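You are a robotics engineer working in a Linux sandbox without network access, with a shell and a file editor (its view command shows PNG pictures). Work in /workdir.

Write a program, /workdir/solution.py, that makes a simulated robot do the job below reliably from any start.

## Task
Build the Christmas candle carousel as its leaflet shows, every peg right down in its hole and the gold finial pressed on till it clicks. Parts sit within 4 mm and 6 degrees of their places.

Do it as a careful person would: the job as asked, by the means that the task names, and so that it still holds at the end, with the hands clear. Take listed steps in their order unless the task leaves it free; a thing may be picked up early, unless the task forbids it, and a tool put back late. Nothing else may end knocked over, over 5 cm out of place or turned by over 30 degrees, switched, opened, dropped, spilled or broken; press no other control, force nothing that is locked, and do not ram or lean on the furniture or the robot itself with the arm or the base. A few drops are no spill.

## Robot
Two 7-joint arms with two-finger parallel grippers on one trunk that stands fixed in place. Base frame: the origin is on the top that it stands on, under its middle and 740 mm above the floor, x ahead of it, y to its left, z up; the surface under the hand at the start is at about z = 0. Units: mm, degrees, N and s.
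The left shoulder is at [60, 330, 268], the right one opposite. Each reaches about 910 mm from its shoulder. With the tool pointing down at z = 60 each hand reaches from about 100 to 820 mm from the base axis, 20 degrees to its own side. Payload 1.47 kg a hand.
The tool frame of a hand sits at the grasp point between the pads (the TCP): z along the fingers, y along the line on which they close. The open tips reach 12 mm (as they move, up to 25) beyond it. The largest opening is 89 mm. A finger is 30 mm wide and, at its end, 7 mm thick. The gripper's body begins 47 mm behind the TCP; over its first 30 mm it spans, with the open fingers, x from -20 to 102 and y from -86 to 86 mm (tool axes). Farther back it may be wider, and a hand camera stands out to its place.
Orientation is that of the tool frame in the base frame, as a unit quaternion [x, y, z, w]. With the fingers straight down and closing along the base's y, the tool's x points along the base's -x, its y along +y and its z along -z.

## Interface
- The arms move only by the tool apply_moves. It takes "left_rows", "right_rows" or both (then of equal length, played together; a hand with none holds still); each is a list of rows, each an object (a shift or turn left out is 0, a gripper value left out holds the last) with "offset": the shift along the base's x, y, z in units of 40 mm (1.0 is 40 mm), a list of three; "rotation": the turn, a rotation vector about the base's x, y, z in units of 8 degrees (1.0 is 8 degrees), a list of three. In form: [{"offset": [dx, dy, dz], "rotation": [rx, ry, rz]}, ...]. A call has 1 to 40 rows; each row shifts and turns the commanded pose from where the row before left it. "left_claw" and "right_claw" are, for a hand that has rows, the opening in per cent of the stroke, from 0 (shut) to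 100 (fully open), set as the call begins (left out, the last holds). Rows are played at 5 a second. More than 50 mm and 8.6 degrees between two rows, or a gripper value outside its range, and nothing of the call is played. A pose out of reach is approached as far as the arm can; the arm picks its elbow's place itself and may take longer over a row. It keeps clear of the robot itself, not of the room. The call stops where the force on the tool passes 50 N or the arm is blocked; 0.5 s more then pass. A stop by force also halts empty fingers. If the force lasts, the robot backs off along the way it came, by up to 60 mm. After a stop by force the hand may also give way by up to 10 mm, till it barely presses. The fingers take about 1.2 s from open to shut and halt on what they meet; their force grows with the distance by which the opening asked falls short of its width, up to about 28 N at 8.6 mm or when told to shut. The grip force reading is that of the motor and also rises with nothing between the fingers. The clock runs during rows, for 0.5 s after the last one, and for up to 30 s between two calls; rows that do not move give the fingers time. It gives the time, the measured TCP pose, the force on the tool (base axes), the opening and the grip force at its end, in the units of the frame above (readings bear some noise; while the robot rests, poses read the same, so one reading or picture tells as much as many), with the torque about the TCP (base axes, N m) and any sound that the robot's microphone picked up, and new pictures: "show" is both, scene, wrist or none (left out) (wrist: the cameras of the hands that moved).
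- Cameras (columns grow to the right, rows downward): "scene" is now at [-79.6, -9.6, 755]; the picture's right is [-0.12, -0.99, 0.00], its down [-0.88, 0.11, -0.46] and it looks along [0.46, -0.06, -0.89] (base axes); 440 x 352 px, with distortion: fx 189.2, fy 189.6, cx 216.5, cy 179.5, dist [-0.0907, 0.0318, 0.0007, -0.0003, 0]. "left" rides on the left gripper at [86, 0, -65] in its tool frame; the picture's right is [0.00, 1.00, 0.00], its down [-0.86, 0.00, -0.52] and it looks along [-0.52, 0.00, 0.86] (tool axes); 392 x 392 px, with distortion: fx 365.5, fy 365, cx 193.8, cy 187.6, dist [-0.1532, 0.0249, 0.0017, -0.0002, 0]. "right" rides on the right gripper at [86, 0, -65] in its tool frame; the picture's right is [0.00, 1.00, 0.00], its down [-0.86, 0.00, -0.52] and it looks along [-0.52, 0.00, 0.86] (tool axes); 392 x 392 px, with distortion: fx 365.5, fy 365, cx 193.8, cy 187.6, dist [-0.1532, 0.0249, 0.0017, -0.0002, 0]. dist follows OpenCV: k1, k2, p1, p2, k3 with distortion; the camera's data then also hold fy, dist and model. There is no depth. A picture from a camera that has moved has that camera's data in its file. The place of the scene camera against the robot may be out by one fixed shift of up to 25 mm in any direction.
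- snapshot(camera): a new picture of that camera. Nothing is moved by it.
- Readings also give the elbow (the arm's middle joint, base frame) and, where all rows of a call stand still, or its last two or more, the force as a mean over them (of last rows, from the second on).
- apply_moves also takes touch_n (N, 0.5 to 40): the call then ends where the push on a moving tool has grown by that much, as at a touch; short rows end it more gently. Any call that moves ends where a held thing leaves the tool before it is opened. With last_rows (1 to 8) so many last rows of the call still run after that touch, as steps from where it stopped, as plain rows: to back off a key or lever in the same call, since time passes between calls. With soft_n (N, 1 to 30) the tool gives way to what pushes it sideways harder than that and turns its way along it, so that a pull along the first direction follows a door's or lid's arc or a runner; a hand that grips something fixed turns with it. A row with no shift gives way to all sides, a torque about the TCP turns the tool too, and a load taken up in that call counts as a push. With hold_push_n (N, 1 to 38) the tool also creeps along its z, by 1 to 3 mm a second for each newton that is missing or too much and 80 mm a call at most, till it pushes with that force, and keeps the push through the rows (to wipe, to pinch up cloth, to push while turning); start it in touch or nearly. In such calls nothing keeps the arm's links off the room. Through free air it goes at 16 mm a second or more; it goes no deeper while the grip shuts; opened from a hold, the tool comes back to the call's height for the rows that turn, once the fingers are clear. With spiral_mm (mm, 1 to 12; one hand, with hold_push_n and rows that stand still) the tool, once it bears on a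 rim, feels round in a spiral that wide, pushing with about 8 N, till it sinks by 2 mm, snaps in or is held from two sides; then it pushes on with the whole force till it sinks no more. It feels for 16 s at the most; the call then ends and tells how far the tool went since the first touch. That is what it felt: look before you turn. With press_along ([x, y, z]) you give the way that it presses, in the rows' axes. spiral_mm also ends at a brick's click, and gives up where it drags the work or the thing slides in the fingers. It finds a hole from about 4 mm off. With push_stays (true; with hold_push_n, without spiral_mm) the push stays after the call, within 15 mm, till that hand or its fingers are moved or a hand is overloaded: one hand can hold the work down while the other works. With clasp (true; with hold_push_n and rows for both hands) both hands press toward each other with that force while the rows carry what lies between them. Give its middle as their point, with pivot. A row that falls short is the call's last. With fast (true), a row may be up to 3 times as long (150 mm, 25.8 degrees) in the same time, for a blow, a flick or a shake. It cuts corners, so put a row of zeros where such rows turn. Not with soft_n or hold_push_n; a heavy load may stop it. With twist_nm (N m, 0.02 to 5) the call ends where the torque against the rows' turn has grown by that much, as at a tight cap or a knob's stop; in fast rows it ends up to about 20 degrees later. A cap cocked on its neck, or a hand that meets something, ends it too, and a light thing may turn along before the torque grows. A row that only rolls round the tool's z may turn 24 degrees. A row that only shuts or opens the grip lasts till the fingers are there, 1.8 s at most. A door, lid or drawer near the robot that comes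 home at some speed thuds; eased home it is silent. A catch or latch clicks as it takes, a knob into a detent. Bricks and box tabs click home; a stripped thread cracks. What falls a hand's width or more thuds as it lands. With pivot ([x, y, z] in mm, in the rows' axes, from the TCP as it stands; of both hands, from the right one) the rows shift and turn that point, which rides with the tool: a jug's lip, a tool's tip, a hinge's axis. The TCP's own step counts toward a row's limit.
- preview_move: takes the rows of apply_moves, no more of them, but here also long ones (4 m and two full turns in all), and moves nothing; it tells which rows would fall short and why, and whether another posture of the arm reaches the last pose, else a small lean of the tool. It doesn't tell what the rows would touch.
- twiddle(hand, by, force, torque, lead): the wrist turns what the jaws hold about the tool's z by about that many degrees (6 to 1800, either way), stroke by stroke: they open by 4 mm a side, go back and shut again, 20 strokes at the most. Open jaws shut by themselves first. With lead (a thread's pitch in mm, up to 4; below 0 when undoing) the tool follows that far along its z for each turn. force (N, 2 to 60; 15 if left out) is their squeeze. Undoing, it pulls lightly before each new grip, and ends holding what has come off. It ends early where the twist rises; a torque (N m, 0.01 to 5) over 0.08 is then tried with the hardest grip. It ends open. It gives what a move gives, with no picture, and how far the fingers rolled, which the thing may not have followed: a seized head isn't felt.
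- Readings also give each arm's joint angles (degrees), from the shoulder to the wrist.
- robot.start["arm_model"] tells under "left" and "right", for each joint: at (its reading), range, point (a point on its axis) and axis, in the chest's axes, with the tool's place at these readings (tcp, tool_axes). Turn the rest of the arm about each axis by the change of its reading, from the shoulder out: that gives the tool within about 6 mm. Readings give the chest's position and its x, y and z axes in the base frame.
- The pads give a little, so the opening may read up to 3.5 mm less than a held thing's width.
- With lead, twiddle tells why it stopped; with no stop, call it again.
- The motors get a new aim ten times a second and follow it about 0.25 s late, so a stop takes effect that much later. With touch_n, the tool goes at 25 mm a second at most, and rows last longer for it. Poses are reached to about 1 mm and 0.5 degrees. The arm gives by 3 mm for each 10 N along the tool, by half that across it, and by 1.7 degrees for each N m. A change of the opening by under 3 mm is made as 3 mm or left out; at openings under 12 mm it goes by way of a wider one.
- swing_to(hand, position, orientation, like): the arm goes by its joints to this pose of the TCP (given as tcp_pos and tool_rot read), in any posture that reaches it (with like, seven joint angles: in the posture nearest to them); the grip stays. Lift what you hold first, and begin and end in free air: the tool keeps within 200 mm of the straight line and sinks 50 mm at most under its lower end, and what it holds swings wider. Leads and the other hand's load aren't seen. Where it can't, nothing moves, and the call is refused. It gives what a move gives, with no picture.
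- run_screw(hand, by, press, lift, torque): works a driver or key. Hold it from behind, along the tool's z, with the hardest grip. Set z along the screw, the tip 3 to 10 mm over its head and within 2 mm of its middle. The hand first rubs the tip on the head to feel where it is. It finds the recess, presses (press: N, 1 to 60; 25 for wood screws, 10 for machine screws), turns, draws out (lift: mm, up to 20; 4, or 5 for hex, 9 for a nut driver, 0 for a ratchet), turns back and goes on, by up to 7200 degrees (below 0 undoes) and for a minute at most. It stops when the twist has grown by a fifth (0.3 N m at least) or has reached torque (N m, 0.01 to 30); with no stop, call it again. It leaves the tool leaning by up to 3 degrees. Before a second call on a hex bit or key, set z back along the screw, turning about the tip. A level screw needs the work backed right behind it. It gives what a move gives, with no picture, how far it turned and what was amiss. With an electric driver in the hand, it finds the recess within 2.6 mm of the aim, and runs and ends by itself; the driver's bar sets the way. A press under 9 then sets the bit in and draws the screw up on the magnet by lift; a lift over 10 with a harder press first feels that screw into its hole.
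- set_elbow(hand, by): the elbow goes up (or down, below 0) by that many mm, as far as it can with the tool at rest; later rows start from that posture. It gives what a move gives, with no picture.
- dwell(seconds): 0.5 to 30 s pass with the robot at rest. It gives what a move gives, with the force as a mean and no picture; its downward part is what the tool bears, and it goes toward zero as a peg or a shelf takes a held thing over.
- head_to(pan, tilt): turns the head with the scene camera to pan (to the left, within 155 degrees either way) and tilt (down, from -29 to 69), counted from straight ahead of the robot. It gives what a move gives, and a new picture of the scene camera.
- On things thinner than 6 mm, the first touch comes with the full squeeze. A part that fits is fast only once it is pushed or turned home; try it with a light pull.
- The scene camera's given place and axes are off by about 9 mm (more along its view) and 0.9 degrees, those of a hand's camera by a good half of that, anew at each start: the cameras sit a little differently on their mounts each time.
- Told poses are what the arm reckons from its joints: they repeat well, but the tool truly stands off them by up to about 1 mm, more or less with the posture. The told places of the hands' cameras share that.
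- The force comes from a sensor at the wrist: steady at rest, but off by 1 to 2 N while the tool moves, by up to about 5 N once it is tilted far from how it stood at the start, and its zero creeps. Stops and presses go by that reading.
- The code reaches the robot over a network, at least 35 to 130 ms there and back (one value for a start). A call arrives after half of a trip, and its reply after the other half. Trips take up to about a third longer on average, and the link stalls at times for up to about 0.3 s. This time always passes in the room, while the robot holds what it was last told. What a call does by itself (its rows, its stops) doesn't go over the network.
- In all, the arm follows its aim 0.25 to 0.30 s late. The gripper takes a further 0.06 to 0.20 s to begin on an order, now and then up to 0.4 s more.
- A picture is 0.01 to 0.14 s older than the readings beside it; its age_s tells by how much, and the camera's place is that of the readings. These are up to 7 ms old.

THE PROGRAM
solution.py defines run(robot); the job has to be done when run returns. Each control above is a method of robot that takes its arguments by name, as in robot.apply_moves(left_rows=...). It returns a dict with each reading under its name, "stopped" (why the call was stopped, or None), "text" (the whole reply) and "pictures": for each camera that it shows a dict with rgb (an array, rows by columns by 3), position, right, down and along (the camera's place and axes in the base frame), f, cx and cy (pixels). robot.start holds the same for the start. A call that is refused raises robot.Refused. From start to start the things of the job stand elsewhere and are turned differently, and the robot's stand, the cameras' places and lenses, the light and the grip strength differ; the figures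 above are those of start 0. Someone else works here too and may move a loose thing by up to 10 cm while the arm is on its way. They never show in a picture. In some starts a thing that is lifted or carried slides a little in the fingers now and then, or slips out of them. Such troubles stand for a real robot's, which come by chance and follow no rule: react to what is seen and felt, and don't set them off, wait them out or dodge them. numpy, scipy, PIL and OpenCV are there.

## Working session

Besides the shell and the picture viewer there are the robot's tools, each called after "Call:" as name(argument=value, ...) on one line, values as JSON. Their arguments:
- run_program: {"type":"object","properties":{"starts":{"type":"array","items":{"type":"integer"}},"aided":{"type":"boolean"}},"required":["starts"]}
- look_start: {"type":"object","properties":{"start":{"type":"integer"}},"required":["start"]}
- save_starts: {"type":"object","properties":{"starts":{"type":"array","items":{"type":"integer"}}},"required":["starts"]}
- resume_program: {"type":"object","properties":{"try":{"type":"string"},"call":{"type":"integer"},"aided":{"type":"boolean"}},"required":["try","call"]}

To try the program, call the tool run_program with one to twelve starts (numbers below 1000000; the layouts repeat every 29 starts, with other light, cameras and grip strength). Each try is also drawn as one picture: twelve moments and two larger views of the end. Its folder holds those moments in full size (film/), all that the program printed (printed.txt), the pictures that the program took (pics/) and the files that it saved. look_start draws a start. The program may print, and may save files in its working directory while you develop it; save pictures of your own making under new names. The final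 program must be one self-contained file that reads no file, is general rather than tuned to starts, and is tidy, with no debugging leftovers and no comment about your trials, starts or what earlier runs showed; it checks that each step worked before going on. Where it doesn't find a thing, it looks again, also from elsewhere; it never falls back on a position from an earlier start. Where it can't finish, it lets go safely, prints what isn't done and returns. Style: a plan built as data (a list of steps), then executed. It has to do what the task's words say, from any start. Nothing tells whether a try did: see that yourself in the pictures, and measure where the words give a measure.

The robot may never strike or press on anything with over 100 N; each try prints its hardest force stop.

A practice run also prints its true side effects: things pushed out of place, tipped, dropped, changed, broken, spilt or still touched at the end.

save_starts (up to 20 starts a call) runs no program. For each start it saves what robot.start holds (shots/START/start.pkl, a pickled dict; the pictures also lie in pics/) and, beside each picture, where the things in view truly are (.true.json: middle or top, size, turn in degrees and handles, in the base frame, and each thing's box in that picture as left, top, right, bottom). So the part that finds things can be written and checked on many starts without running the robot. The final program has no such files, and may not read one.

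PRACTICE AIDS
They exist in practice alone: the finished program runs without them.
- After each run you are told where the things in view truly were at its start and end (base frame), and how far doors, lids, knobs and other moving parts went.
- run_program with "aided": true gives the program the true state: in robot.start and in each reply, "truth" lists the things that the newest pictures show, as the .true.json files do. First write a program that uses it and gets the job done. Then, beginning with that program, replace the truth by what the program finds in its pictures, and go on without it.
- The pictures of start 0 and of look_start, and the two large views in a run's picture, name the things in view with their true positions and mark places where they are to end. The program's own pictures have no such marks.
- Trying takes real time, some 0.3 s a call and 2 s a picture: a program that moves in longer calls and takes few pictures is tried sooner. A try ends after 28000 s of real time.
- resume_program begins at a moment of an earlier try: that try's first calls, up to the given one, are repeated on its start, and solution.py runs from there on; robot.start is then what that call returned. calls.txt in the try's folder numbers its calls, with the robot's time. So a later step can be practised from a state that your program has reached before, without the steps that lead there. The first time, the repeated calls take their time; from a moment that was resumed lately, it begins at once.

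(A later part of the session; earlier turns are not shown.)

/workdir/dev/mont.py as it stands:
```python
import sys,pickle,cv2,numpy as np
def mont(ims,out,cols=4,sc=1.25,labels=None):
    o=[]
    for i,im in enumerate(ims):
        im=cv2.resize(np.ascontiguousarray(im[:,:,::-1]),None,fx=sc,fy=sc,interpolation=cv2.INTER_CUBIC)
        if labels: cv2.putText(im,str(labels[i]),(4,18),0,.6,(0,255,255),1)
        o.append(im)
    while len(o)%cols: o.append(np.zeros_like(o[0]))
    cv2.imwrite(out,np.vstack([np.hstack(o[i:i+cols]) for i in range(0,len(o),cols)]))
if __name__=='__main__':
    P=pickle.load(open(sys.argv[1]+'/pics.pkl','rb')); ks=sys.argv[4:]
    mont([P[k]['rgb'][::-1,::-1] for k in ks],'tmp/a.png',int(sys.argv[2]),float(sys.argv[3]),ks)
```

```bash
cd /workdir && cat src/40_bench.py src/75_crew.py
```

```text
# ---------------------------------------------------------------- what stands where

# How many there are of each, with those first that help to tell the later ones.
INVENTORY = {BASE: 1, STAND: 1, RACK: 1, LEAFLET: 1, TURNTABLE: 1, CROWN: 1, HUB: 1, TOADSTOOL: 1, TREE: 2, FINIAL: 1,
             VANE: 6, PILLAR: 3, CANDLE: 3, SPINDLE: 1}
# How far a part may shift and turn in its seat.
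PLAY = {BASE: (3, 3, 0.2, 0.1, 0.1, 1.5), TURNTABLE: (1.5, 1.5, 0.3, 0.3, 0.3, 5), CROWN: (1.5, 1.5, 0.4, 0.3, 0.3, 1),
        SPINDLE: (0.5, 0.5, 0.5, 0.3, 0.3, 0.01), HUB: (1.3, 1.3, 0.5, 1, 1, 5), PILLAR: (0.7, 0.7, 0.3, 1, 1, 0.01)}
ANY_PLAY = (1.5, 1.5, 3, 3, 3, 3)
ROTORS = (TURNTABLE, HUB)
VANE_DROOP = shift(z=0.6) @ turn("y", 2)


def holes_for(shape, holder):
    """The poses in which a shape goes into the holder."""
    holes = [seat for step in INSERTS if (step.shape, step.parent) == (shape, holder.shape) for seat in step.seats]
    return [holder.pose @ hole for hole in holes or STORED[shape][1]]


def in_its_hole(thing):
    """The pose in which the thing sits straight and right down in its hole. What turns freely keeps its turn."""
    hole = min(holes_for(thing.shape, thing.home), key=lambda one: apart(one, thing.pose)[0])
    if thing.shape in ROTORS:
        return hole @ turn("z", bearing((inv(hole) @ thing.pose)[:, 0]))
    if (thing.shape, thing.home.shape) == (VANE, HUB):
        return hole @ VANE_DROOP
    return nearest_twin(thing.shape, hole, thing.pose)


def at_rest(thing, heights):
    """The pose that is most like the thing's own, of those in which it rests at one of the heights."""
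    up, lowest = thing.pose[2, :3], thing.cloud[:, 2].min()
    rest = min(rests(thing.shape), key=lambda one: norm(one[2, :3] - up) if thing.shape is VANE else abs(one[2, 2] - up[2]))
    axis = 0 if thing.shape is VANE or rest[2, 2] > 0.99 else 2
    place = shift(*thing.centre[:2], min(heights, key=lambda height: abs(height - lowest)))
    return place @ turn("z", bearing(thing.pose[:, axis]) - bearing(rest[:, axis])) @ rest


class Bench:
    """The things on the mat, as far as the pictures have shown them."""

    def __init__(self):
        self.things, self.dropped = [], set()
        self.fixtures = [Thing(POST, np.eye(4))] + [Thing(COLUMN, shift(60, 330 * side)) for side in SIDE.values()]

    def of(self, *shapes):
        return [thing for shape in shapes for thing in self.things if thing.shape is shape]

    def missing(self, shape):
        return INVENTORY[shape] - len(self.of(shape))

    def riders(self, thing):
        """What sits in the thing, and what sits in that."""
        return [rider for one in self.things if one.home is thing for rider in (one, *self.riders(one))]

    def turning_with(self, thing):
        """What sits in a part that turns freely, and so shows how that is turned."""
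        return self.riders(thing) if thing.shape in ROTORS else []

    def twist(self, rotor):
        """How far a part that turns freely is out of line with the base."""
        base, = self.of(BASE)
        return wrap(bearing((inv(base.pose) @ rotor.pose)[:, 0]), rotor.shape.period)

    def lined_up(self, rotor):
        """The pose in which a part that turns freely is in line with the base and over its middle."""
        base, = self.of(BASE)
        return shift(*(base.pose - rotor.pose)[:2, 3]) @ rotor.pose @ turn("z", -self.twist(rotor))

    def built(self, *shapes):
        """The parts of these shapes that are in the carousel."""
        carousel = [part for base in self.of(BASE) for part in (base, *self.riders(base))]
        return [thing for thing in self.of(*shapes) if thing in carousel]

    def loose(self, *shapes):
        return [thing for thing in self.of(*shapes) if thing not in self.built(*shapes)]

    def strays(self):
        """The parts that lie loose on the carousel."""
        base, = self.of(BASE)
        return [thing for thing in self.loose(*PARTS)
                if norm((thing.centre - base.centre)[:2]) < 100 and thing.centre[2] > base.deck]

    def neighbours(self, thing):
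        """The loose parts that are near enough to be in a hand's way, the nearest first."""
        distances = {other: norm((other.cloud - thing.centre)[:, :2], axis=1).min()
                     for other in self.loose(*PARTS) if other is not thing and other.home not in self.of(STAND)}
        return sorted((other for other in distances if distances[other] < 130), key=distances.get)

    def free_seats(self, step):
        parent, = self.built(step.parent)
        taken = [inv(parent.pose) @ thing.pose for thing in self.things if thing.home is parent]
        return [seat for seat in step.seats if all(apart(seat, other)[0] > 9 for other in taken)]

    @property
    def middle(self):
        return self.of(BASE)[0].pose[1, 3] if self.of(BASE) else 0.0

    def on_mat(self, points):
        return (np.abs(np.asarray(points)[..., :2] - (320, self.middle + 30)) < (380, 590)).all(-1)

    @property
    def obstacles(self):
        fences = [shift(720 if self.of(LEAFLET) else 520), shift(300, self.middle - 640) @ turn("z", -90)]
        return self.things + self.fixtures + [Thing(BEYOND, fence) for fence in fences]

    @property
    def reserved(self):
        """The room that the whole carousel will take."""
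        return [Thing(envelope(125), base.pose) for base in self.of(BASE)]

    def move(self, thing, frame):
        change = frame @ inv(thing.pose)
        for one in [thing] + self.riders(thing):
            one.pose = change @ one.pose

    def forget(self, thing):
        gone = [thing] + self.riders(thing)
        self.things = [one for one in self.things if one not in gone]

    def write_off(self, thing):
        """Forgets a thing that has fallen, so that it is looked for in odd places too."""
        self.dropped |= {one.shape for one in [thing] + self.riders(thing)}
        self.forget(thing)

    def in_sight(self, thing, views):
        """Whether enough of the thing would show in the views to miss it."""
        others = [other for other in self.things if other is not thing]
        points = thing.cloud[::1 + len(thing.shape.cloud) // 60]
        return any(view.shows(points, others).mean() > 0.45 for view in views)

    def best_fit(self, thing, views, spread):
        """A copy of the thing, fitted to the views: as it would sit or lie by itself, or else within wider spreads."""
        spread, guesses = np.array(spread, float), []
        load = [Thing(one.shape, inv(thing.pose) @ in_its_hole(one)) for one in self.turning_with(thing)]
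        others = [other for other in self.things if other not in (thing, *self.turning_with(thing))]
        if thing.home:
            tries, askew = [(in_its_hole(thing), [spread])], False
        else:
            heights = [0.0] + [top.deck for top in self.of(RACK, STAND, BASE, TURNTABLE) if top is not thing]
            tries = [(at_rest(thing, heights), [np.minimum(spread, (99, 99, 0.5, 1.5, 1.5, 99))]), (thing.pose, [spread])]
            askew = max(apart(nearest_twin(thing.shape, tries[0][0], thing.pose), thing.pose)) > 5
            if askew and thing.merit > GOOD:
                tries.reverse()

        def group(frame):
            return [Thing(thing.shape, frame)] + [Thing(one.shape, frame @ one.pose) for one in load]

        for frame, spreads in tries + [(thing.pose, [2.5 * spread, spread])]:
            hinge = frame if thing.home else pose(thing.centre)
            for allowed in spreads + [0.4 * spreads[-1]]:
                frame = correction(group(frame), views, allowed, others, hinge) @ frame
                frame = frame if thing.home else slid_along(Thing(thing.shape, frame), views, others)
            guess, *carried = group(nearest_twin(thing.shape, frame, thing.pose))
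            guess.merit = likeness(guess, views, others + carried, 0.7) - 0.04 * bool(guesses)
            guesses.append(guess)
            if max(one.merit for one in guesses) > GOOD and len(guesses) > askew:
                break
        return max(guesses, key=lambda one: one.merit)

    def refit(self, thing, views, spread):
        """Moves the thing to where the views show it. Tells whether they do show it there."""
        guess = self.best_fit(thing, views, spread)
        if guess.merit > LIKELY:
            self.move(thing, guess.pose)
            thing.merit = guess.merit
            for one in self.turning_with(thing):
                one.pose = in_its_hole(one)
        return guess.merit > LIKELY

    def find_top_side(self, vane, views):
        """From afar, a vane looks alike either way up. Takes it to lie the way that these close views bear out."""
        guesses = []
        for _ in range(2):
            guesses.append(self.best_fit(vane, views, looseness(vane, 3)))
            vane.pose = vane.pose @ shift(z=16) @ turn("x", 180)
        if guesses[1].merit > max(guesses[0].merit, SURE):
            vane.pose = guesses[1].pose

    def find_attitude(self, thing, views):
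        """Takes a loose thing to lean or lie in whatever way these close views bear out clearly better than its own."""
        others = [other for other in self.things if other is not thing]
        guesses = tumbled(thing.shape, views, others, lambda at: norm(at - thing.centre, axis=-1) < thing.shape.radius + 15)
        for guess in best_of(guesses, views, others, 1):
            if guess.merit > max(SURE, likeness(thing, views, others) + 0.06):
                thing.pose, thing.merit = guess.pose, guess.merit

    def fallen(self, views):
        """The parts of the carousel that the views should show in their seats, and don't."""
        base, = self.of(BASE)
        return [part for part in self.riders(base)
                if self.in_sight(part, views) and likeness(part, views, self.things, 0.7) < LIKELY
                and self.best_fit(part, views, ANY_PLAY).merit < LIKELY]

    def nested(self, shape, views):
        """Fitted guesses at things of a shape that have dropped into a hole that is made for them."""
        holders = self.built(*(step.parent for step in INSERTS if step.shape is shape)) + self.of(*STORED.get(shape, ())[:1])
        guesses = [Thing(shape, hole, holder) for holder in holders for hole in holes_for(shape, holder)]
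        for guess in guesses:
            guess.pose = fitted(guess, views, (1, 1, 0.5, 1, 1, 2), self.things, guess.pose)
        return [guess for guess in guesses if likeness(guess, views, self.things) > GOOD]

    def search(self, shape, views, least=LIKELY):
        """Adds the missing things of a shape that the views show."""
        count, found = self.missing(shape), []
        if count and shape in (STAND, RACK):
            found = holder_with_contents(shape, views, self.things, self.on_mat)
        elif count and shape is LEAFLET:
            found = best_of(leaflet_guesses(views, self.things), views, self.things, 1)
        elif count:
            dropped = shape in self.dropped
            supports = self.of(RACK, STAND, BASE, TURNTABLE, CROWN) if dropped else self.of(RACK) * (shape is VANE)
            guesses = candidates(shape, views, self.things, 6 + 5 * count + 10 * dropped, self.on_mat, supports)
            guesses += self.nested(shape, views) + (tumbled(shape, views, self.things, self.on_mat) if dropped and views else [])
            found = best_of(guesses, views, self.things, count)
        self.things += [thing for thing in found if thing.merit > least]
        for base, pillar in product(self.of(BASE), found if shape is PILLAR else []):
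            # Both ends look alike; a pillar that has toppled has its foot towards the base.
            if pillar.lying and (pillar.centre - base.centre) @ pillar.pose[:3, 2] < 0:
                pillar.pose = pillar.pose @ shift(z=141.3) @ DOWN

    def review(self, views, held=(), least=LIKELY):
        """Drops the things that the views should show and don't, and looks for all that are missing."""
        for thing in [one for one in self.things if one.home is None and one not in held]:
            if self.in_sight(thing, views) and self.best_fit(thing, views, 0.5 * looseness(thing, 4)).merit < LIKELY:
                if thing.shape is BASE:
                    self.follow_base(thing, views)
                else:
                    self.forget(thing)
        for shape in INVENTORY:
            self.search(shape, views, least)

    def follow_base(self, base, views):
        """Finds the base anew, with all that is built on it."""
        others = [thing for thing in self.things if thing is not base and thing not in self.riders(base)]
        for found in best_of(candidates(BASE, views, others, 10, self.on_mat), views, others, 1):
            self.move(base, nearest_twin(BASE, found.pose, base.pose))

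    def register(self, guides, views):
        """Fits the guides to the views, then each view to the guides. Tells whether the views show the guides."""
        for _ in range(2):
            seen = [self.refit(guide, views, PLAY[guide.shape]) for guide in guides]
            self.align(guides, views)
            if any(seen):
                return True
        return False

    def align(self, things, views):
        """Corrects the told pose of each view a little, so that all agree on where the things are."""
        hinge = pose(np.mean([thing.centre for thing in things], axis=0))
        for view in views:
            view.told = inv(correction(things, [view], (1, 1, 1, 0.15, 0.15, 0.15), self.things, hinge)) @ view.told


# ---------------------------------------------------------------- both arms: getting about and looking

class Crew:
    """Both arms. One works at a time; the other rests aside or lends its camera."""

    def __init__(self, robot, bench):
        readings = dict(robot.start)
        self.bench = bench
        self.arms = left, right = [Arm(robot, readings, hand) for hand in HANDS]
        left.other, right.other = right, left
        self.surveyed = False

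    @property
    def held(self):
        return [arm.held for arm in self.arms if arm.held]

    def space(self, arm, without=(), other_postures=None, besides=()):
        things = [thing for thing in (*self.bench.obstacles, *besides) if thing not in (arm.held, *without)]
        postures = [arm.other.joints] if other_postures is None else other_postures
        return Space(arm, things, np.array(postures), floor=75.0 if self.surveyed else 205.0)

    def rise(self):
        """Leaves the start for the rest postures, above anything that may stand on the mat."""
        for arm in self.arms:
            arm.glide(shift(min(arm.tool[0, 3], 380), arm.tool[1, 3], 420) @ DOWN)
        self.park(*sorted(self.arms, key=lambda arm: -abs(arm.tool[1, 3])))

    def park(self, *arms):
        """Takes the arms to their rest postures. Where one is hemmed in, either of them makes room."""
        for arm, _ in product(arms, range(6)):
            if not arm.resting:
                for find, one in product((Space.way_to_rest, Space.detour_to_rest, Space.way_aside), (arm, arm.other)):
                    way = None if one.resting else find(self.space(one))
                    if way:
                        one.travel(way)
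                        break
        if not all(arm.resting for arm in arms):
            raise Trouble("an arm found no way back to its rest")

    def withdraw(self, arm):
        """Draws a hand out from among the things: upwards with a load, else back along its fingers."""
        for _ in range(6):
            if self.space(arm).carries(arm.joints[None], 6):
                break
            arm.glide(shift(z=30) @ arm.tool if arm.held else arm.tool @ shift(z=-30), 5, touch_n=8)

    def go(self, arm, stops):
        """Takes the arm to the first stop, fit to go on through the others."""
        if not arm.other.held:
            self.park(arm.other)
        way = self.space(arm).way(stops)
        if way is None:
            self.park(arm)
            way = self.space(arm).way(stops)
        arm.travel(way or [])
        if way is None or not arm.reaches(*stops[1:]):
            arm.tried.append(stops[1])
            raise Trouble(f"the {arm.hand} arm found no free way")

    def view_from(self, arm, tools, other_postures=None):
        """A list with the view from the first of the tool poses that the arm can get to, if any."""
        space = self.space(arm, other_postures=other_postures)
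        for tool in tools:
            way = space.way([tool]) if space.gap(moved(tool, gripper(round(arm.opening)).cloud)) > 22 else None
            if way:
                arm.travel(way)
                return [arm.look()]
        return []

    def overview(self, arm, x, y):
        """A list with a view of the mat round this place."""
        self.park(arm.other)
        self.open(arm)
        heading = SIDE[arm.hand] * np.interp(SIDE[arm.hand] * y, (330, 570), (0, 40 if x < 300 else 10))
        pitch = np.interp(x, (190, 420, 600), (8 if abs(heading) > 20 else -5, 15, 25))
        options = product((0, -50, 50), (0, -10, 10, 20), (0, 20, -20, 40, -40))
        return self.view_from(arm, [camera_pose((x, y, 0), 530 + farther, heading + aside, pitch + flatter) @ inv(CAMERA)
                                    for farther, flatter, aside in options])

    def open(self, arm, opening=STROKE):
        """Sets the opening of an empty hand, where there is room for it."""
        if not arm.held:
            if opening > arm.opening + 1.5 and self.space(arm).gap(moved(arm.tool, gripper(round(opening)).cloud)) < 12:
                self.park(arm)
            arm.set_opening(opening)

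    def close_view(self, arm, thing, earlier, guides=(), other_postures=None, distances=(230, 290)):
        """A list with the view that adds the most to what earlier cameras tell about the thing and the guides."""
        hinge = pose((thing.centre + thing.pose[:3, 3]) / 2 if guides else thing.centre)
        space = self.space(arm, other_postures=other_postures)
        subjects = [(one, [other for other in self.bench.things + self.bench.fixtures if other is not one])
                    for one in (thing, *guides)]
        known = [[Trace(camera, one, others, hinge) for camera in earlier] for one, others in subjects]
        hand, ranked = gripper(round(arm.opening)).cloud, []
        for heading, pitch in product(range(0, 360, 15), (45, 60, 75) if guides else (20, 45)):
            for distance in distances:
                tool = camera_pose(hinge[:3, 3], distance, heading, pitch) @ inv(CAMERA)
                points = moved(tool, hand)
                if points[:, 2].min() > 70 and space.gap(points) > 22 and space.postures([tool]):
                    added = [Trace(arm.camera_at(tool), one, others, hinge) for one, others in subjects]
                    cost = doubt(known[0] + added[:1]) + 0.02 * doubt(added[:1])
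                    if guides:
                        cost += doubt(known[-1] + added[-1:]) + 0.02 * doubt(added[1:])
                    ranked.append((cost, tool))
                    break
        return self.view_from(arm, [tool for _, tool in sorted(ranked, key=lambda entry: entry[0])], other_postures)

    def calibrate(self, arm):
        """Finds how the hand's camera sits on its mount, from views of the base. Gives the widest of them."""
        views = []
        for y in (self.bench.middle, 200, -200):
            views = self.overview(arm, 380, y)
            self.bench.search(BASE, views)
            if self.bench.of(BASE):
                break
        else:
            raise Trouble("the base isn't to be seen")
        base, = self.bench.of(BASE)
        above, side = shift(*base.pose[:2, 3], 260), SIDE[arm.hand]
        choices = [[above @ turn("z", (yaw + more) * side) @ DOWN for more in (0, -25, 25)] for yaw in (-20, 70, 160)]
        choices += [[camera_pose(base.centre, distance, heading * side, 31) @ inv(CAMERA) for distance in (420, 470)]
                    for heading in (60, -30, 30, -60, 90, 0)]
        for tools in choices:
            if len(views) < 5:
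                views += self.view_from(arm, tools)
        for _ in range(2):
            sightings = {view: at for view in views if (at := sighting(base, view)) is not None}
            arm.mount[:], miss = mount_from(sightings) if len(sightings) > 2 else (np.eye(4), np.inf)
            if miss > 1 or not self.bench.refit(base, views, (7, 7, 0.1, 0.1, 0.1, 2)) or base.merit < SURE:
                arm.mount[:] = np.eye(4)
                self.bench.forget(base)
                raise Trouble("the views of the base don't agree")
        return views[:1]

    def sweep(self, arm, aside=0.0):
        """Views of the arm's half of the mat."""
        side, middle = SIDE[arm.hand], self.bench.middle
        places = [(420, middle + 15 + 95 * side), (190, 130 * side), (420, middle + 25 + 355 * side), (190, 570 * side)]
        return [view for x, y in places if self.bench.on_mat((x, y - 120 * side))
                for view in self.overview(arm, x + aside, y + aside)]

    def first_survey(self):
        views = []
        for arm in self.arms:
            views += self.calibrate(arm)
            views += self.sweep(arm)
        self.bench.review(views)
        self.surveyed = True

    def survey(self, aside):
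        views = [view for arm in self.arms for view in self.sweep(arm, aside)]
        self.bench.review(views, self.held)

    def look_round(self, place):
        """Views of a place from above and from two sides."""
        arm = self.nearer_arm(place)
        views = self.overview(arm, *place[:2])
        outward = bearing(place - arm.shoulder)
        for side in (-1, 1):
            options = product((400, 470), (32, 20), (80, 50, 110, 20))
            views += self.view_from(arm, [camera_pose((*place[:2], 20), distance, outward + side * aside, pitch) @ inv(CAMERA)
                                          for distance, pitch, aside in options])
        return views

    def look_at_carousel(self):
        """Views of the carousel from three sides, as far as a free hand gets there."""
        base, = self.bench.of(BASE)
        arm, middle = self.nearer_arm(base.centre), np.mean([part.centre for part in (base, *self.bench.riders(base))], axis=0)
        self.park(arm.other)
        self.open(arm)
        views = []
        for aside in (-70, 0, 70):
            options = product((1, 0.7, 0.4), (50, 40, 30), (380, 330))
            views += self.view_from(arm, [
                camera_pose(middle, distance, bearing(middle - arm.shoulder) + share * aside, pitch) @ inv(CAMERA)
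                for share, pitch, distance in options])
        return views

    def nearer_arm(self, point):
        return min(self.arms, key=lambda arm: (bool(arm.held), abs(norm((point - arm.shoulder)[:2]) - 350)))

    def inspect(self, thing):
        """Measures a loose thing from two sides. Tells whether it is still there."""
        arm = self.nearer_arm(thing.centre)
        self.park(arm.other)
        self.open(arm)
        views = self.close_view(arm, thing, [])
        views += self.close_view(arm, thing, views)
        if thing.shape is VANE and not thing.home:
            self.bench.find_top_side(thing, views)
        if len(views) > 1 and not thing.home and not (self.confirm(thing, views) and thing.merit > GOOD):
            self.bench.find_attitude(thing, views)
        return self.confirm(thing, views), views

    def gauge(self, arm, views):
        """Finds how the part in the hand sits there. Tells whether the views show it."""
        part, hinge, guesses = arm.held, arm.tool @ shift(z=15), []
        others = [other for other in self.bench.things if other is not part]
        for tilt in (0, -12, 12, -25, 25, -40, 40, -60, 60):
            guess = Thing(part.shape, hinge @ turn("y", tilt) @ inv(hinge) @ part.pose)
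            guess.pose = fitted(guess, views, (3, 0.8, 4, 2, 5, 2), others, hinge)
            guess.pose = slid_along(guess, views, others)
            guess.pose = fitted(guess, views, (1, 0.7, 1, 1, 2, 1), others, hinge)
            guess.merit = likeness(guess, views, others, 0.7) - abs(tilt) / 400
            guesses.append(guess)
            if guess.merit > GOOD:
                break
        best = max(guesses, key=lambda one: one.merit)
        if best.merit > LIKELY:
            part.pose, part.merit = nearest_twin(part.shape, best.pose, part.pose), best.merit
            arm.grip = inv(arm.tool) @ part.pose
        return best.merit > LIKELY

    def confirm(self, thing, views):
        """Refits a thing and the holders beside it. Tells whether the views show it."""
        for holder in self.bench.of(STAND, RACK):
            if norm(holder.cloud - thing.centre, axis=1).min() < thing.shape.radius + 25:
                self.bench.refit(holder, views, (1, 1, 0.2, 0.1, 0.1, 0.3))
        return self.bench.refit(thing, views, (2, 2, 0.3, 1, 1, 2) if thing.home else looseness(thing, 3))
```

```bash
cd /workdir && cat dev/common.py dev/trace.py dev/inject.py dev/lg.sh; ls runs | tr '\n' ' '; ls dev
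```

```text
import pickle,time,glob,sys,json,os
sys.path.insert(0,'/workdir/dev')
from mont import mont
for _f in sorted(glob.glob('/workdir/src/*.py')): exec(compile(open(_f).read(),_f,'exec'))
np.set_printoptions(precision=2,suppress=True,linewidth=170)
def toolpose(read,h): return pose(read[h+'_tcp_pos'],Rotation.from_quat(read[h+'_tool_rot']).as_matrix())
def load(run,mounts=None):
    P=pickle.load(open(f'/workdir/runs/{run}/pics.pkl','rb')); V={}
    if mounts is None:
        cal=pickle.load(open('/workdir/tmp/cal0.pkl','rb')); mounts={h:motion(cal[h[0].upper()]) for h in HANDS}; mounts['scene']=np.eye(4)
    for k,p in P.items():
        h=p.get('hand') or ('right' if k.startswith(('baseR','cr','rack')) else 'left')
        v=View(p,mounts[h]); v.hand=h; v.read=p.get('read')
        if h!='scene':
            v.tool=toolpose(v.read,h) if v.read else v.told@inv(CAMERA)
            v.in_front=[Thing(fingers(round(v.read[h+'_gripper_width']) if v.read else 89),v.tool)]
        V[k]=v
    return V,mounts
def draw(v,things,size=400,crop=True,others=(),gamma=.8,pad=10,more=(),raw=False):
    uv=[v.pixels(outline(v,t.shape,t.pose,[o for o in list(others)+list(things) if o is not t])[0]) for t in things]
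    al=np.vstack(uv+[np.zeros((0,2))])
    if crop and len(al): lo,hi=al.min(0),al.max(0); c=(lo+hi)/2; h=(hi-lo).max()/2+pad
    else: c=v.middle; h=v.size.max()/2-14
    sc=size/2/h*(1 if v.size[0]!=v.size[1] else -1)
    A=np.array([[sc,0,size/2-sc*c[0]],[0,sc,size/2-sc*c[1]]])
    im=(255*(cv2.warpAffine(v.image,A,(size,size),flags=cv2.INTER_CUBIC).clip(0,255)/255)**gamma).astype(np.uint8)
    uv+=[v.pixels(outline(v,t.shape,t.pose,[o for o in more if o is not t])[0]) for t in more if t not in things]
    if raw: return im
    for u,col in zip(uv,[(0,255,255),(255,0,255),(0,255,0),(80,120,255)]*20):
        for p in u@A[:,:2].T+A[:,2]: cv2.circle(im,(int(p[0]*16),int(p[1]*16)),12,col,-1,cv2.LINE_AA,4)
    return im
def show(ims,cols=4,labels=None,out='/workdir/tmp/a.png'): mont(ims,out,cols,1,labels)
def desc(T): return np.r_[T[:3,3],Rotation.from_matrix(T[:3,:3]).as_euler('ZYX',degrees=True)].round(1)
NAMES={'carousel base':BASE,'round turntable':TURNTABLE,'toadstool':TOADSTOOL,'fir tree':TREE,'turned pillar':PILLAR,'candle':CANDLE,'three-cornered crown':CROWN,'long spindle':SPINDLE,'fan hub':HUB,'fan vane':VANE}
def truth(start):
    T={}
    for f in glob.glob(f'/workdir/shots/{start}/pics/*.true.json'):
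        for t in json.load(open(f))['things']: T[(t['name'],tuple(t['centre']))]=t
    out=[]
    for t in T.values():
        s=NAMES.get(t['name'])
        if s and t['tilt']<3: out.append(Thing(s,shift(*t['centre'])@turn('z',t['yaw'])@shift(*-s.centre)))
    return out
def fit(S,P,vs,spread,others=(),hinge=None): return fitted(Thing(S,P),vs,spread,others,hinge)
def sup(v,S,F,o=()): return edge_support(v,Thing(S,F),o)[0]
SH={s.name:s for s in list(globals().values()) if isinstance(s,Shape)}
def stream(f):
    out=[]; f=open(f,'rb')
    while True:
        try: out.append(pickle.load(f))
        except Exception: return out
def mkthings(rec):
    T=[Thing(SH[n],p.copy(),None,m) for n,p,h,m in rec['things']]
    for t,(n,p,h,m) in zip(T,rec['things']): t.home=None if h is None else T[h]
    return T
class FakeRobot:
    class Refused(Exception): pass
    def __init__(s,read): s.start=read
    def preview_move(s,**k): return dict(text="every row is in reach")
def mkbuilder(rec):
    b=Builder(FakeRobot(rec["read"]),PLAN); b.bench.things=T=mkthings(rec); b.crew.surveyed=True
    for a,r in zip(b.crew.arms,rec['arms']):
        a.mount[:]=r['mount']; a.tint=r['tint']; a.grip=r['grip']; a.held=None if r['held'] is None else T[r['held']]
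    return b
class Run:
    def __init__(s,name):
        s.dir=glob.glob(f'/workdir/runs/{name}')[0]; s.looks={r['n']:r for r in stream(s.dir+'/looks.pkl')}; s.states=stream(s.dir+'/states.pkl')
        s.mounts=[a['mount'] for a in s.states[-1]['arms']]; s.tints=[a['tint'] for a in s.states[-1]['arms']]
    def view(s,n):
        r=s.looks[n]; b=mkbuilder(r); i=HANDS.index(r['hand']); a=b.crew.arms[i]; p=dict(r['pic']); p['rgb']=cv2.imdecode(p['rgb'],1)
        v=View(p,s.mounts[i],a.in_front(a.tool),s.tints[i]); v.n=n; v.hand=r['hand']; v.tool=a.tool; v.b=b; v.where=r['where']; return v
    def state(s,call): return mkbuilder([r for r in s.states if r['call']<=call][-1])
class KinRobot(FakeRobot):
    """kinematics only"""
    def __init__(s,b): s.b=b; s.n=0
    def _set(s,a,q):
        T=a.chain.tool_at(q); s.n+=1
        return {a.hand+'_joint angles':list(q),a.hand+'_tcp_pos':T[:3,3],a.hand+'_tool_rot':Rotation.from_matrix(T[:3,:3]).as_quat(),'stopped':None}
    def swing_to(s,hand,like,**k): return s._set(s.b.crew.arms[HANDS.index(hand)],np.array(like))
    def apply_moves(s,**k):
        a=s.b.crew.arms[0 if 'left_rows' in k else 1]; T=a.chain.tool_at(a.joints); P=[]
        for r in k[a.hand+'_rows']: T=nudged(T,np.r_[np.array(r['offset'])*40,np.array(r['rotation'])*8]); P.append(T)
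        path=a.chain.follow(a.joints,P); out=s._set(a,a.joints if path is None else path[-1])
        if a.hand+'_claw' in k: out[a.hand+'_gripper_width']=max(10,k[a.hand+'_claw']*.89)
        return out
def kin(b):
    r=KinRobot(b)
    for a in b.crew.arms: a.robot=r; a.look=lambda:None; a.readings.update(r._set(a,a.joints))
    b.crew.gauge=lambda *a:True; b.last_look=lambda *a:None
    return r


# ================= dev trace (not part of the final program)
import warnings; warnings.filterwarnings('ignore','Gimbal')
import pickle as _pk, time as _time, traceback as _tb, sys as _sys
np.set_printoptions(precision=1,suppress=True,linewidth=200)
_S=dict(calls=0,looks=0,t=0.0,b=None,t0=_time.time())
_log=open('log.txt','w'); _rec=open('looks.pkl','wb'); _st=open('states.pkl','wb')
def L(*a):
    print(f"[{_S['calls']} {_S['t']:.0f}s]",*a,file=_log); _log.flush()
def _d(T): return np.r_[T[:3,3],Rotation.from_matrix(T[:3,:3]).as_euler('ZYX',degrees=True)].round(1)
def _six(T): return np.r_[T[:3,3],rotvec(T)].round(1)
def _things():
    T=_S['b'].bench.things
    return [(t.shape.name,t.pose.copy(),T.index(t.home) if t.home in T else None,t.merit) for t in T]
def _state():
    b=_S['b']; T=b.bench.things
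    return dict(call=_S['calls'],things=_things(),read={k:v for k,v in b.crew.arms[0].readings.items() if k not in('pictures','truth','text')},
        arms=[dict(mount=a.mount.copy(),tint=a.tint,held=T.index(a.held) if a.held in T else None,grip=a.grip) for a in b.crew.arms])
def _wrap(cls,name,before=None,after=None):
    if not hasattr(cls,name): return
    f=getattr(cls,name)
    def g(self,*a,**k):
        c=before(self,*a,**k) if before else None
        r=f(self,*a,**k)
        if after: after(self,r,c,*a,**k)
        return r
    setattr(cls,name,g)
def _where():
    f=_sys._getframe(); out=[]
    while f:
        n=f.f_code.co_name
        if n not in('g','call','play','h','run','_run','build','proceed','advance','add_part','fit_in','<lambda>','<genexpr>') and not n.startswith('_'): out.append(n)
        if n=='run': break
        f=f.f_back
    return '/'.join(out[::-1])
class _Robot:
    def __init__(s,r): s.r=r; s.start=r.start; s.Refused=r.Refused; s.keys=set(r.start)
    def __getattr__(s,n):
        def h(**k):
            if n=='preview_move':
                r=s.r.preview_move(**k)
                if 'every row' not in r['text']: L('PREVIEW',r['text'][:150],_where())
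                return r
            _S['calls']+=1
            try: r=getattr(s.r,n)(**k)
            except s.Refused as e: L('REFUSED',n,e); raise
            _S['t']=r.get('time',0); hand=k.get('hand') or ('left' if 'left_rows' in k else 'right')
            extra={x:r[x] for x in r if x not in s.keys and not any(y in x for y in('mean force','joints allow','truth','stopped in'))}
            o={x:k[x] for x in k if x not in('left_rows','right_rows','position','orientation','like','hand')}
            L('   .',_where(),hand[0],np.array(r[hand+'_tcp_pos']),'F',np.array(r[hand+'_force']),'w',r[hand+'_gripper_width'],o or '',('STOP '+r['stopped'][11:90]) if r['stopped'] else '')
            if extra: L('SOUND',str(extra)[:150],_where())
            if r.get('truth'): _S['truth']=r['truth']
            return r
        return h
def _look(a,v,c):
    _S['looks']+=1; v.n=_S['looks']; p=dict(a.readings['pictures'][a.hand]); p['rgb']=cv2.imencode('.png',np.asarray(p['rgb'],np.uint8))[1]
    _pk.dump(dict(_state(),n=v.n,hand=a.hand,pic=p,where=_where(),truth=_S.pop('truth',None)),_rec); _rec.flush()
    L('  look',v.n,a.hand,_where())
_wrap(Arm,'look',after=_look)
_wrap(Builder,'__init__',after=lambda b,r,c,*a:_S.update(b=b))
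def _adv(b,step):
    L('=== advance',step,'real',round(_time.time()-_S['t0']),'cpu',round(_time.process_time())); _pk.dump(_state(),_st); _st.flush()
_wrap(Builder,'advance',_adv)
def _ch(b,t,t0,thing,goals,above,kind):
    L('choose',thing.shape.name,_d(thing.pose),kind.__name__[:4]+('-relay' if 'relay' in _where() else '-direct'),round(_time.process_time()-t0,1),'s ->',
      t and (t.arm.hand,'cost',round(float(t.cost),1),'grasp',_d(t.grasp.frame).tolist(),'take',_d(thing.pose@t.grasp.frame@DOWN)[3:].tolist(),'leave',_d(t.goal@t.grasp.frame@DOWN).tolist(),'goal',_d(t.goal)[3:].tolist(),t.take_clearance,t.leave_clearance,t.short))
_wrap(Builder,'choose',lambda *a:_time.process_time(),_ch)
def _rf(b,r,p0,thing,views,*a,**k): L('    refit',thing.shape.name,[getattr(v,'n',0) for v in views],r and round(float(thing.merit),2),'d',np.r_[(thing.pose-p0)[:3,3],rotvec(thing.pose@inv(p0))],'->',_d(thing.pose))
_wrap(Bench,'refit',lambda b,t,*a,**k:t.pose,_rf)
def _me(s,r,g0,views): arm=s.arm; L('  measure',arm.held.shape.name,[v.n for v in views],r,round(float(arm.held.merit),2),'dgrip',np.r_[(arm.grip-g0)[:3,3],rotvec(arm.grip@inv(g0))])
_wrap(Seating,'measure',lambda s,*a,**k:s.arm.grip,_me)
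def _ga(c,r,g0,arm,views): L('  gauge',arm.held.shape.name,[v.n for v in views],r,round(float(arm.held.merit),2),'dgrip',np.r_[(arm.grip-g0)[:3,3],rotvec(arm.grip@inv(g0))])
_wrap(Crew,'gauge',lambda c,arm,v:arm.grip,_ga)
def _se(b,r,old,shape,*a,**k):
    for t in b.things:
        if t not in old: L('  found',t.shape.name,round(float(t.merit),2),_d(t.pose))
    if b.missing(shape): L('  MISSING',shape.name,b.missing(shape))
_wrap(Bench,'search',lambda b,*a,**k:list(b.things),_se)
_wrap(Bench,'forget',lambda b,t:L('  forget',t.shape.name,_d(t.pose)))
_wrap(Crew,'calibrate',after=lambda c,r,_,arm:L('mount',arm.hand,_six(arm.mount)))
_print=print
def print(t,*a,**k):
    if isinstance(t,Exception): L('TROUBLE',repr(t),'at',[f.name for f in _tb.extract_tb(t.__traceback__) if f.name!='g'][2:]); _print(str(t)[:70])
    else: _print(t,*a,**k)
_wrap(Seating,'__init__',after=lambda s,*a:_S.update(seat=s))
def _gl(a,r,c,*x,**k):
    s=_S.get('seat')
    if s and a.held is s.part and 'insert' in _where() and 'travel' not in _where():
        g,t=s.seat,s.part; L('    at',np.r_[(t.pose-g)[:3,3],rotvec(t.pose@inv(g))],'touch' if r else '',k)
_wrap(Arm,'glide',after=_gl); _wrap(Arm,'settle',after=_gl)
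def _off(t):
    b=_S['b'].bench.of(BASE)[0]; y=lambda u:round(float(wrap(bearing((inv(b.pose)@u.pose)[:,0]),60 if u.shape in(HUB,VANE) else 120)),1)
    return t.shape.name,_six(inv(in_its_hole(t))@t.pose).tolist(),round(float(t.merit),2),*(['yaw',y(t)] if t.shape.period else []),*(['parent yaw',y(t.home)] if t.home.shape in(HUB,TURNTABLE) else [])
_wrap(Seating,'looks_right',after=lambda s,r,c:L('SEATED' if r else 'WRONG',*_off(s.part)))
_wrap(Builder,'audit',after=lambda b,r,c:L('AUDIT',r,[round(float(b.bench.twist(t)),1) for t in b.bench.built(*ROTORS)]))
_wrap(Bench,'fallen',after=lambda b,r,c,v:r and L('FALLEN',[t.shape.name for t in r],[x.n for x in v]))
_wrap(Bench,'twist',after=lambda b,r,c,t:'line_up' in _where() and L('  twist',t.shape.name,round(float(r),1),(t.pose-b.of(BASE)[0].pose)[:2,3]))
_run=run
def run(robot):
    try: _run(_Robot(robot))
    except Exception:
        L('CRASH',_tb.format_exc()); print(_tb.format_exc()[-600:])
    finally:
        if _S['b']: _pk.dump(_state(),_st); _st.flush()
        L('end real',round(_time.time()-_S['t0']),'cpu',round(_time.process_time()))

# ---- dev fault injection: drops parts by opening the fingers, and forces presses on vanes
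_rng=np.random.default_rng(); _todo={}
def _drop(arm):
    L('INJECT drop',arm.held.shape.name,_d(arm.held.pose)); h,arm.held=arm.held,None
    arm.set_opening(arm.opening+16); arm.held=h; arm.set_opening(0)
def _tk(b,r,c,t,lift):
    if c and _todo.get(t.thing.shape):
        _todo[t.thing.shape]-=1
        if not _todo[t.thing.shape]:
            arm=t.arm; sp=b.crew.space(arm); base=b.bench.of(BASE)[0]
            d=unit((base.centre-t.thing.centre)*(1,1,0))*_rng.choice([0,30,60,100])
            for up in (10,40,70,100):
                p=sp.followed(arm.joints,[shift(z=up)@arm.tool,shift(*d[:2],up)@arm.tool])
                if p is not None and sp.carries(p,6):
                    arm.glide(shift(z=up)@arm.tool); arm.glide(shift(*d[:2],0)@arm.tool); break
            _drop(arm)
_wrap(Builder,'take',lambda b,t,l:not t.arm.held,_tk)
def _pick(b,r,c,*a):
    for s in _rng.choice([PILLAR,PILLAR,CANDLE,CANDLE,SPINDLE],1).tolist()+_rng.choice([TREE,TOADSTOOL,FINIAL,HUB,CROWN],1).tolist(): _todo[s]=int(_rng.integers(INVENTORY[s]))+1
    L('INJECT',{s.name:n for s,n in _todo.items()})
_wrap(Builder,'__init__',after=_pick)
def _pr(b,s):
    global PROUD
    PROUD=-9 if _rng.random()<.3 else 1.4
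_wrap(Builder,'seat',_pr)
#!/bin/bash
# lg.sh RUN c0 c1 [exclude-regex]
awk -F'[][ ]' -v a=$2 -v b=$3 '$2>=a && $2<=b' /workdir/runs/$1/log.txt | grep -v "  look [0-9]" | grep -Ev "${4:-zzzz}" | sed -E "s/ +/ /g; s/\[ /[/g; s/ [0-9]+s\]/]/; s/\{'touch_n': ([0-9.]+)\}/t\1/; s/ \((left|right) hand\): the force on the tool cha.*//; s/insert\///" | cut -c1-${W:-130}
003_start0 004_start0 005_start0 006_start0 007_start0 008_start0 008_start15 008_start6 008_start9 009_start0 010_start0 011_start1 011_start2 011_start3 011_start4 012_start3 013_start1 013_start2 013_start3 013_start4 014_start0 014_start1 014_start2 014_start3 014_start4 014_start5 015_start1 016_start2 016_start4 016_start5 016_start6 016_start7 016_start8 017_start10 017_start11 017_start12 017_start13 017_start14 017_start15 017_start16 017_start17 017_start18 017_start19 017_start6 017_start9 018_start15 019_start17 020_start0 020_start1 020_start10 020_start14 020_start15 020_start16 020_start18 020_start2 020_start3 020_start6 020_start7 020_start8 021_start10 021_start14 021_start15 021_start18 021_start33 021_start34 021_start38 021_start40 021_start41 021_start6 021_start7 021_start8 022_start29 022_start30 022_start31 022_start32 022_start35 022_start40 022_start42 022_start45 022_start46 022_start48 c1.py
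c2.py
c3.py
c4.py
c5.py
c6.py
ch.sh
common.py
d1.py
d2.py
e1.py
e2.py
e3.py
e4.py
e5.py
e6.py
e7.py
e8.py
ed.py
fit0.py
inject.py
k1.py
k2.py
k3.py
k4.py
lg.sh
lib0.py
lk.py
mkres.py
mont.py
pres.py
s1.py
shapefit.py
slides.py
st.py
stat1.py
stat2.py
t1.py
t10.py
t11.py
t12.py
t13.py
t14.py
t15.py
t16.py
t17.py
t18.py
t19.py
t2.py
t20.py
t21.py
t22.py
t23.py
t24.py
t25.py
t26.py
t27.py
t28.py
t29.py
t3.py
t30.py
t31.py
t32.py
t33.py
t34.py
t35.py
t4.py
t5.py
t6.py
t7.py
t8.py
t9.py
trace.py
v1.py
v2.py
v3.py
v4.py
v5.py
v6.py
v7.py
v8.py
v9.py
x1.py
x2.py
```

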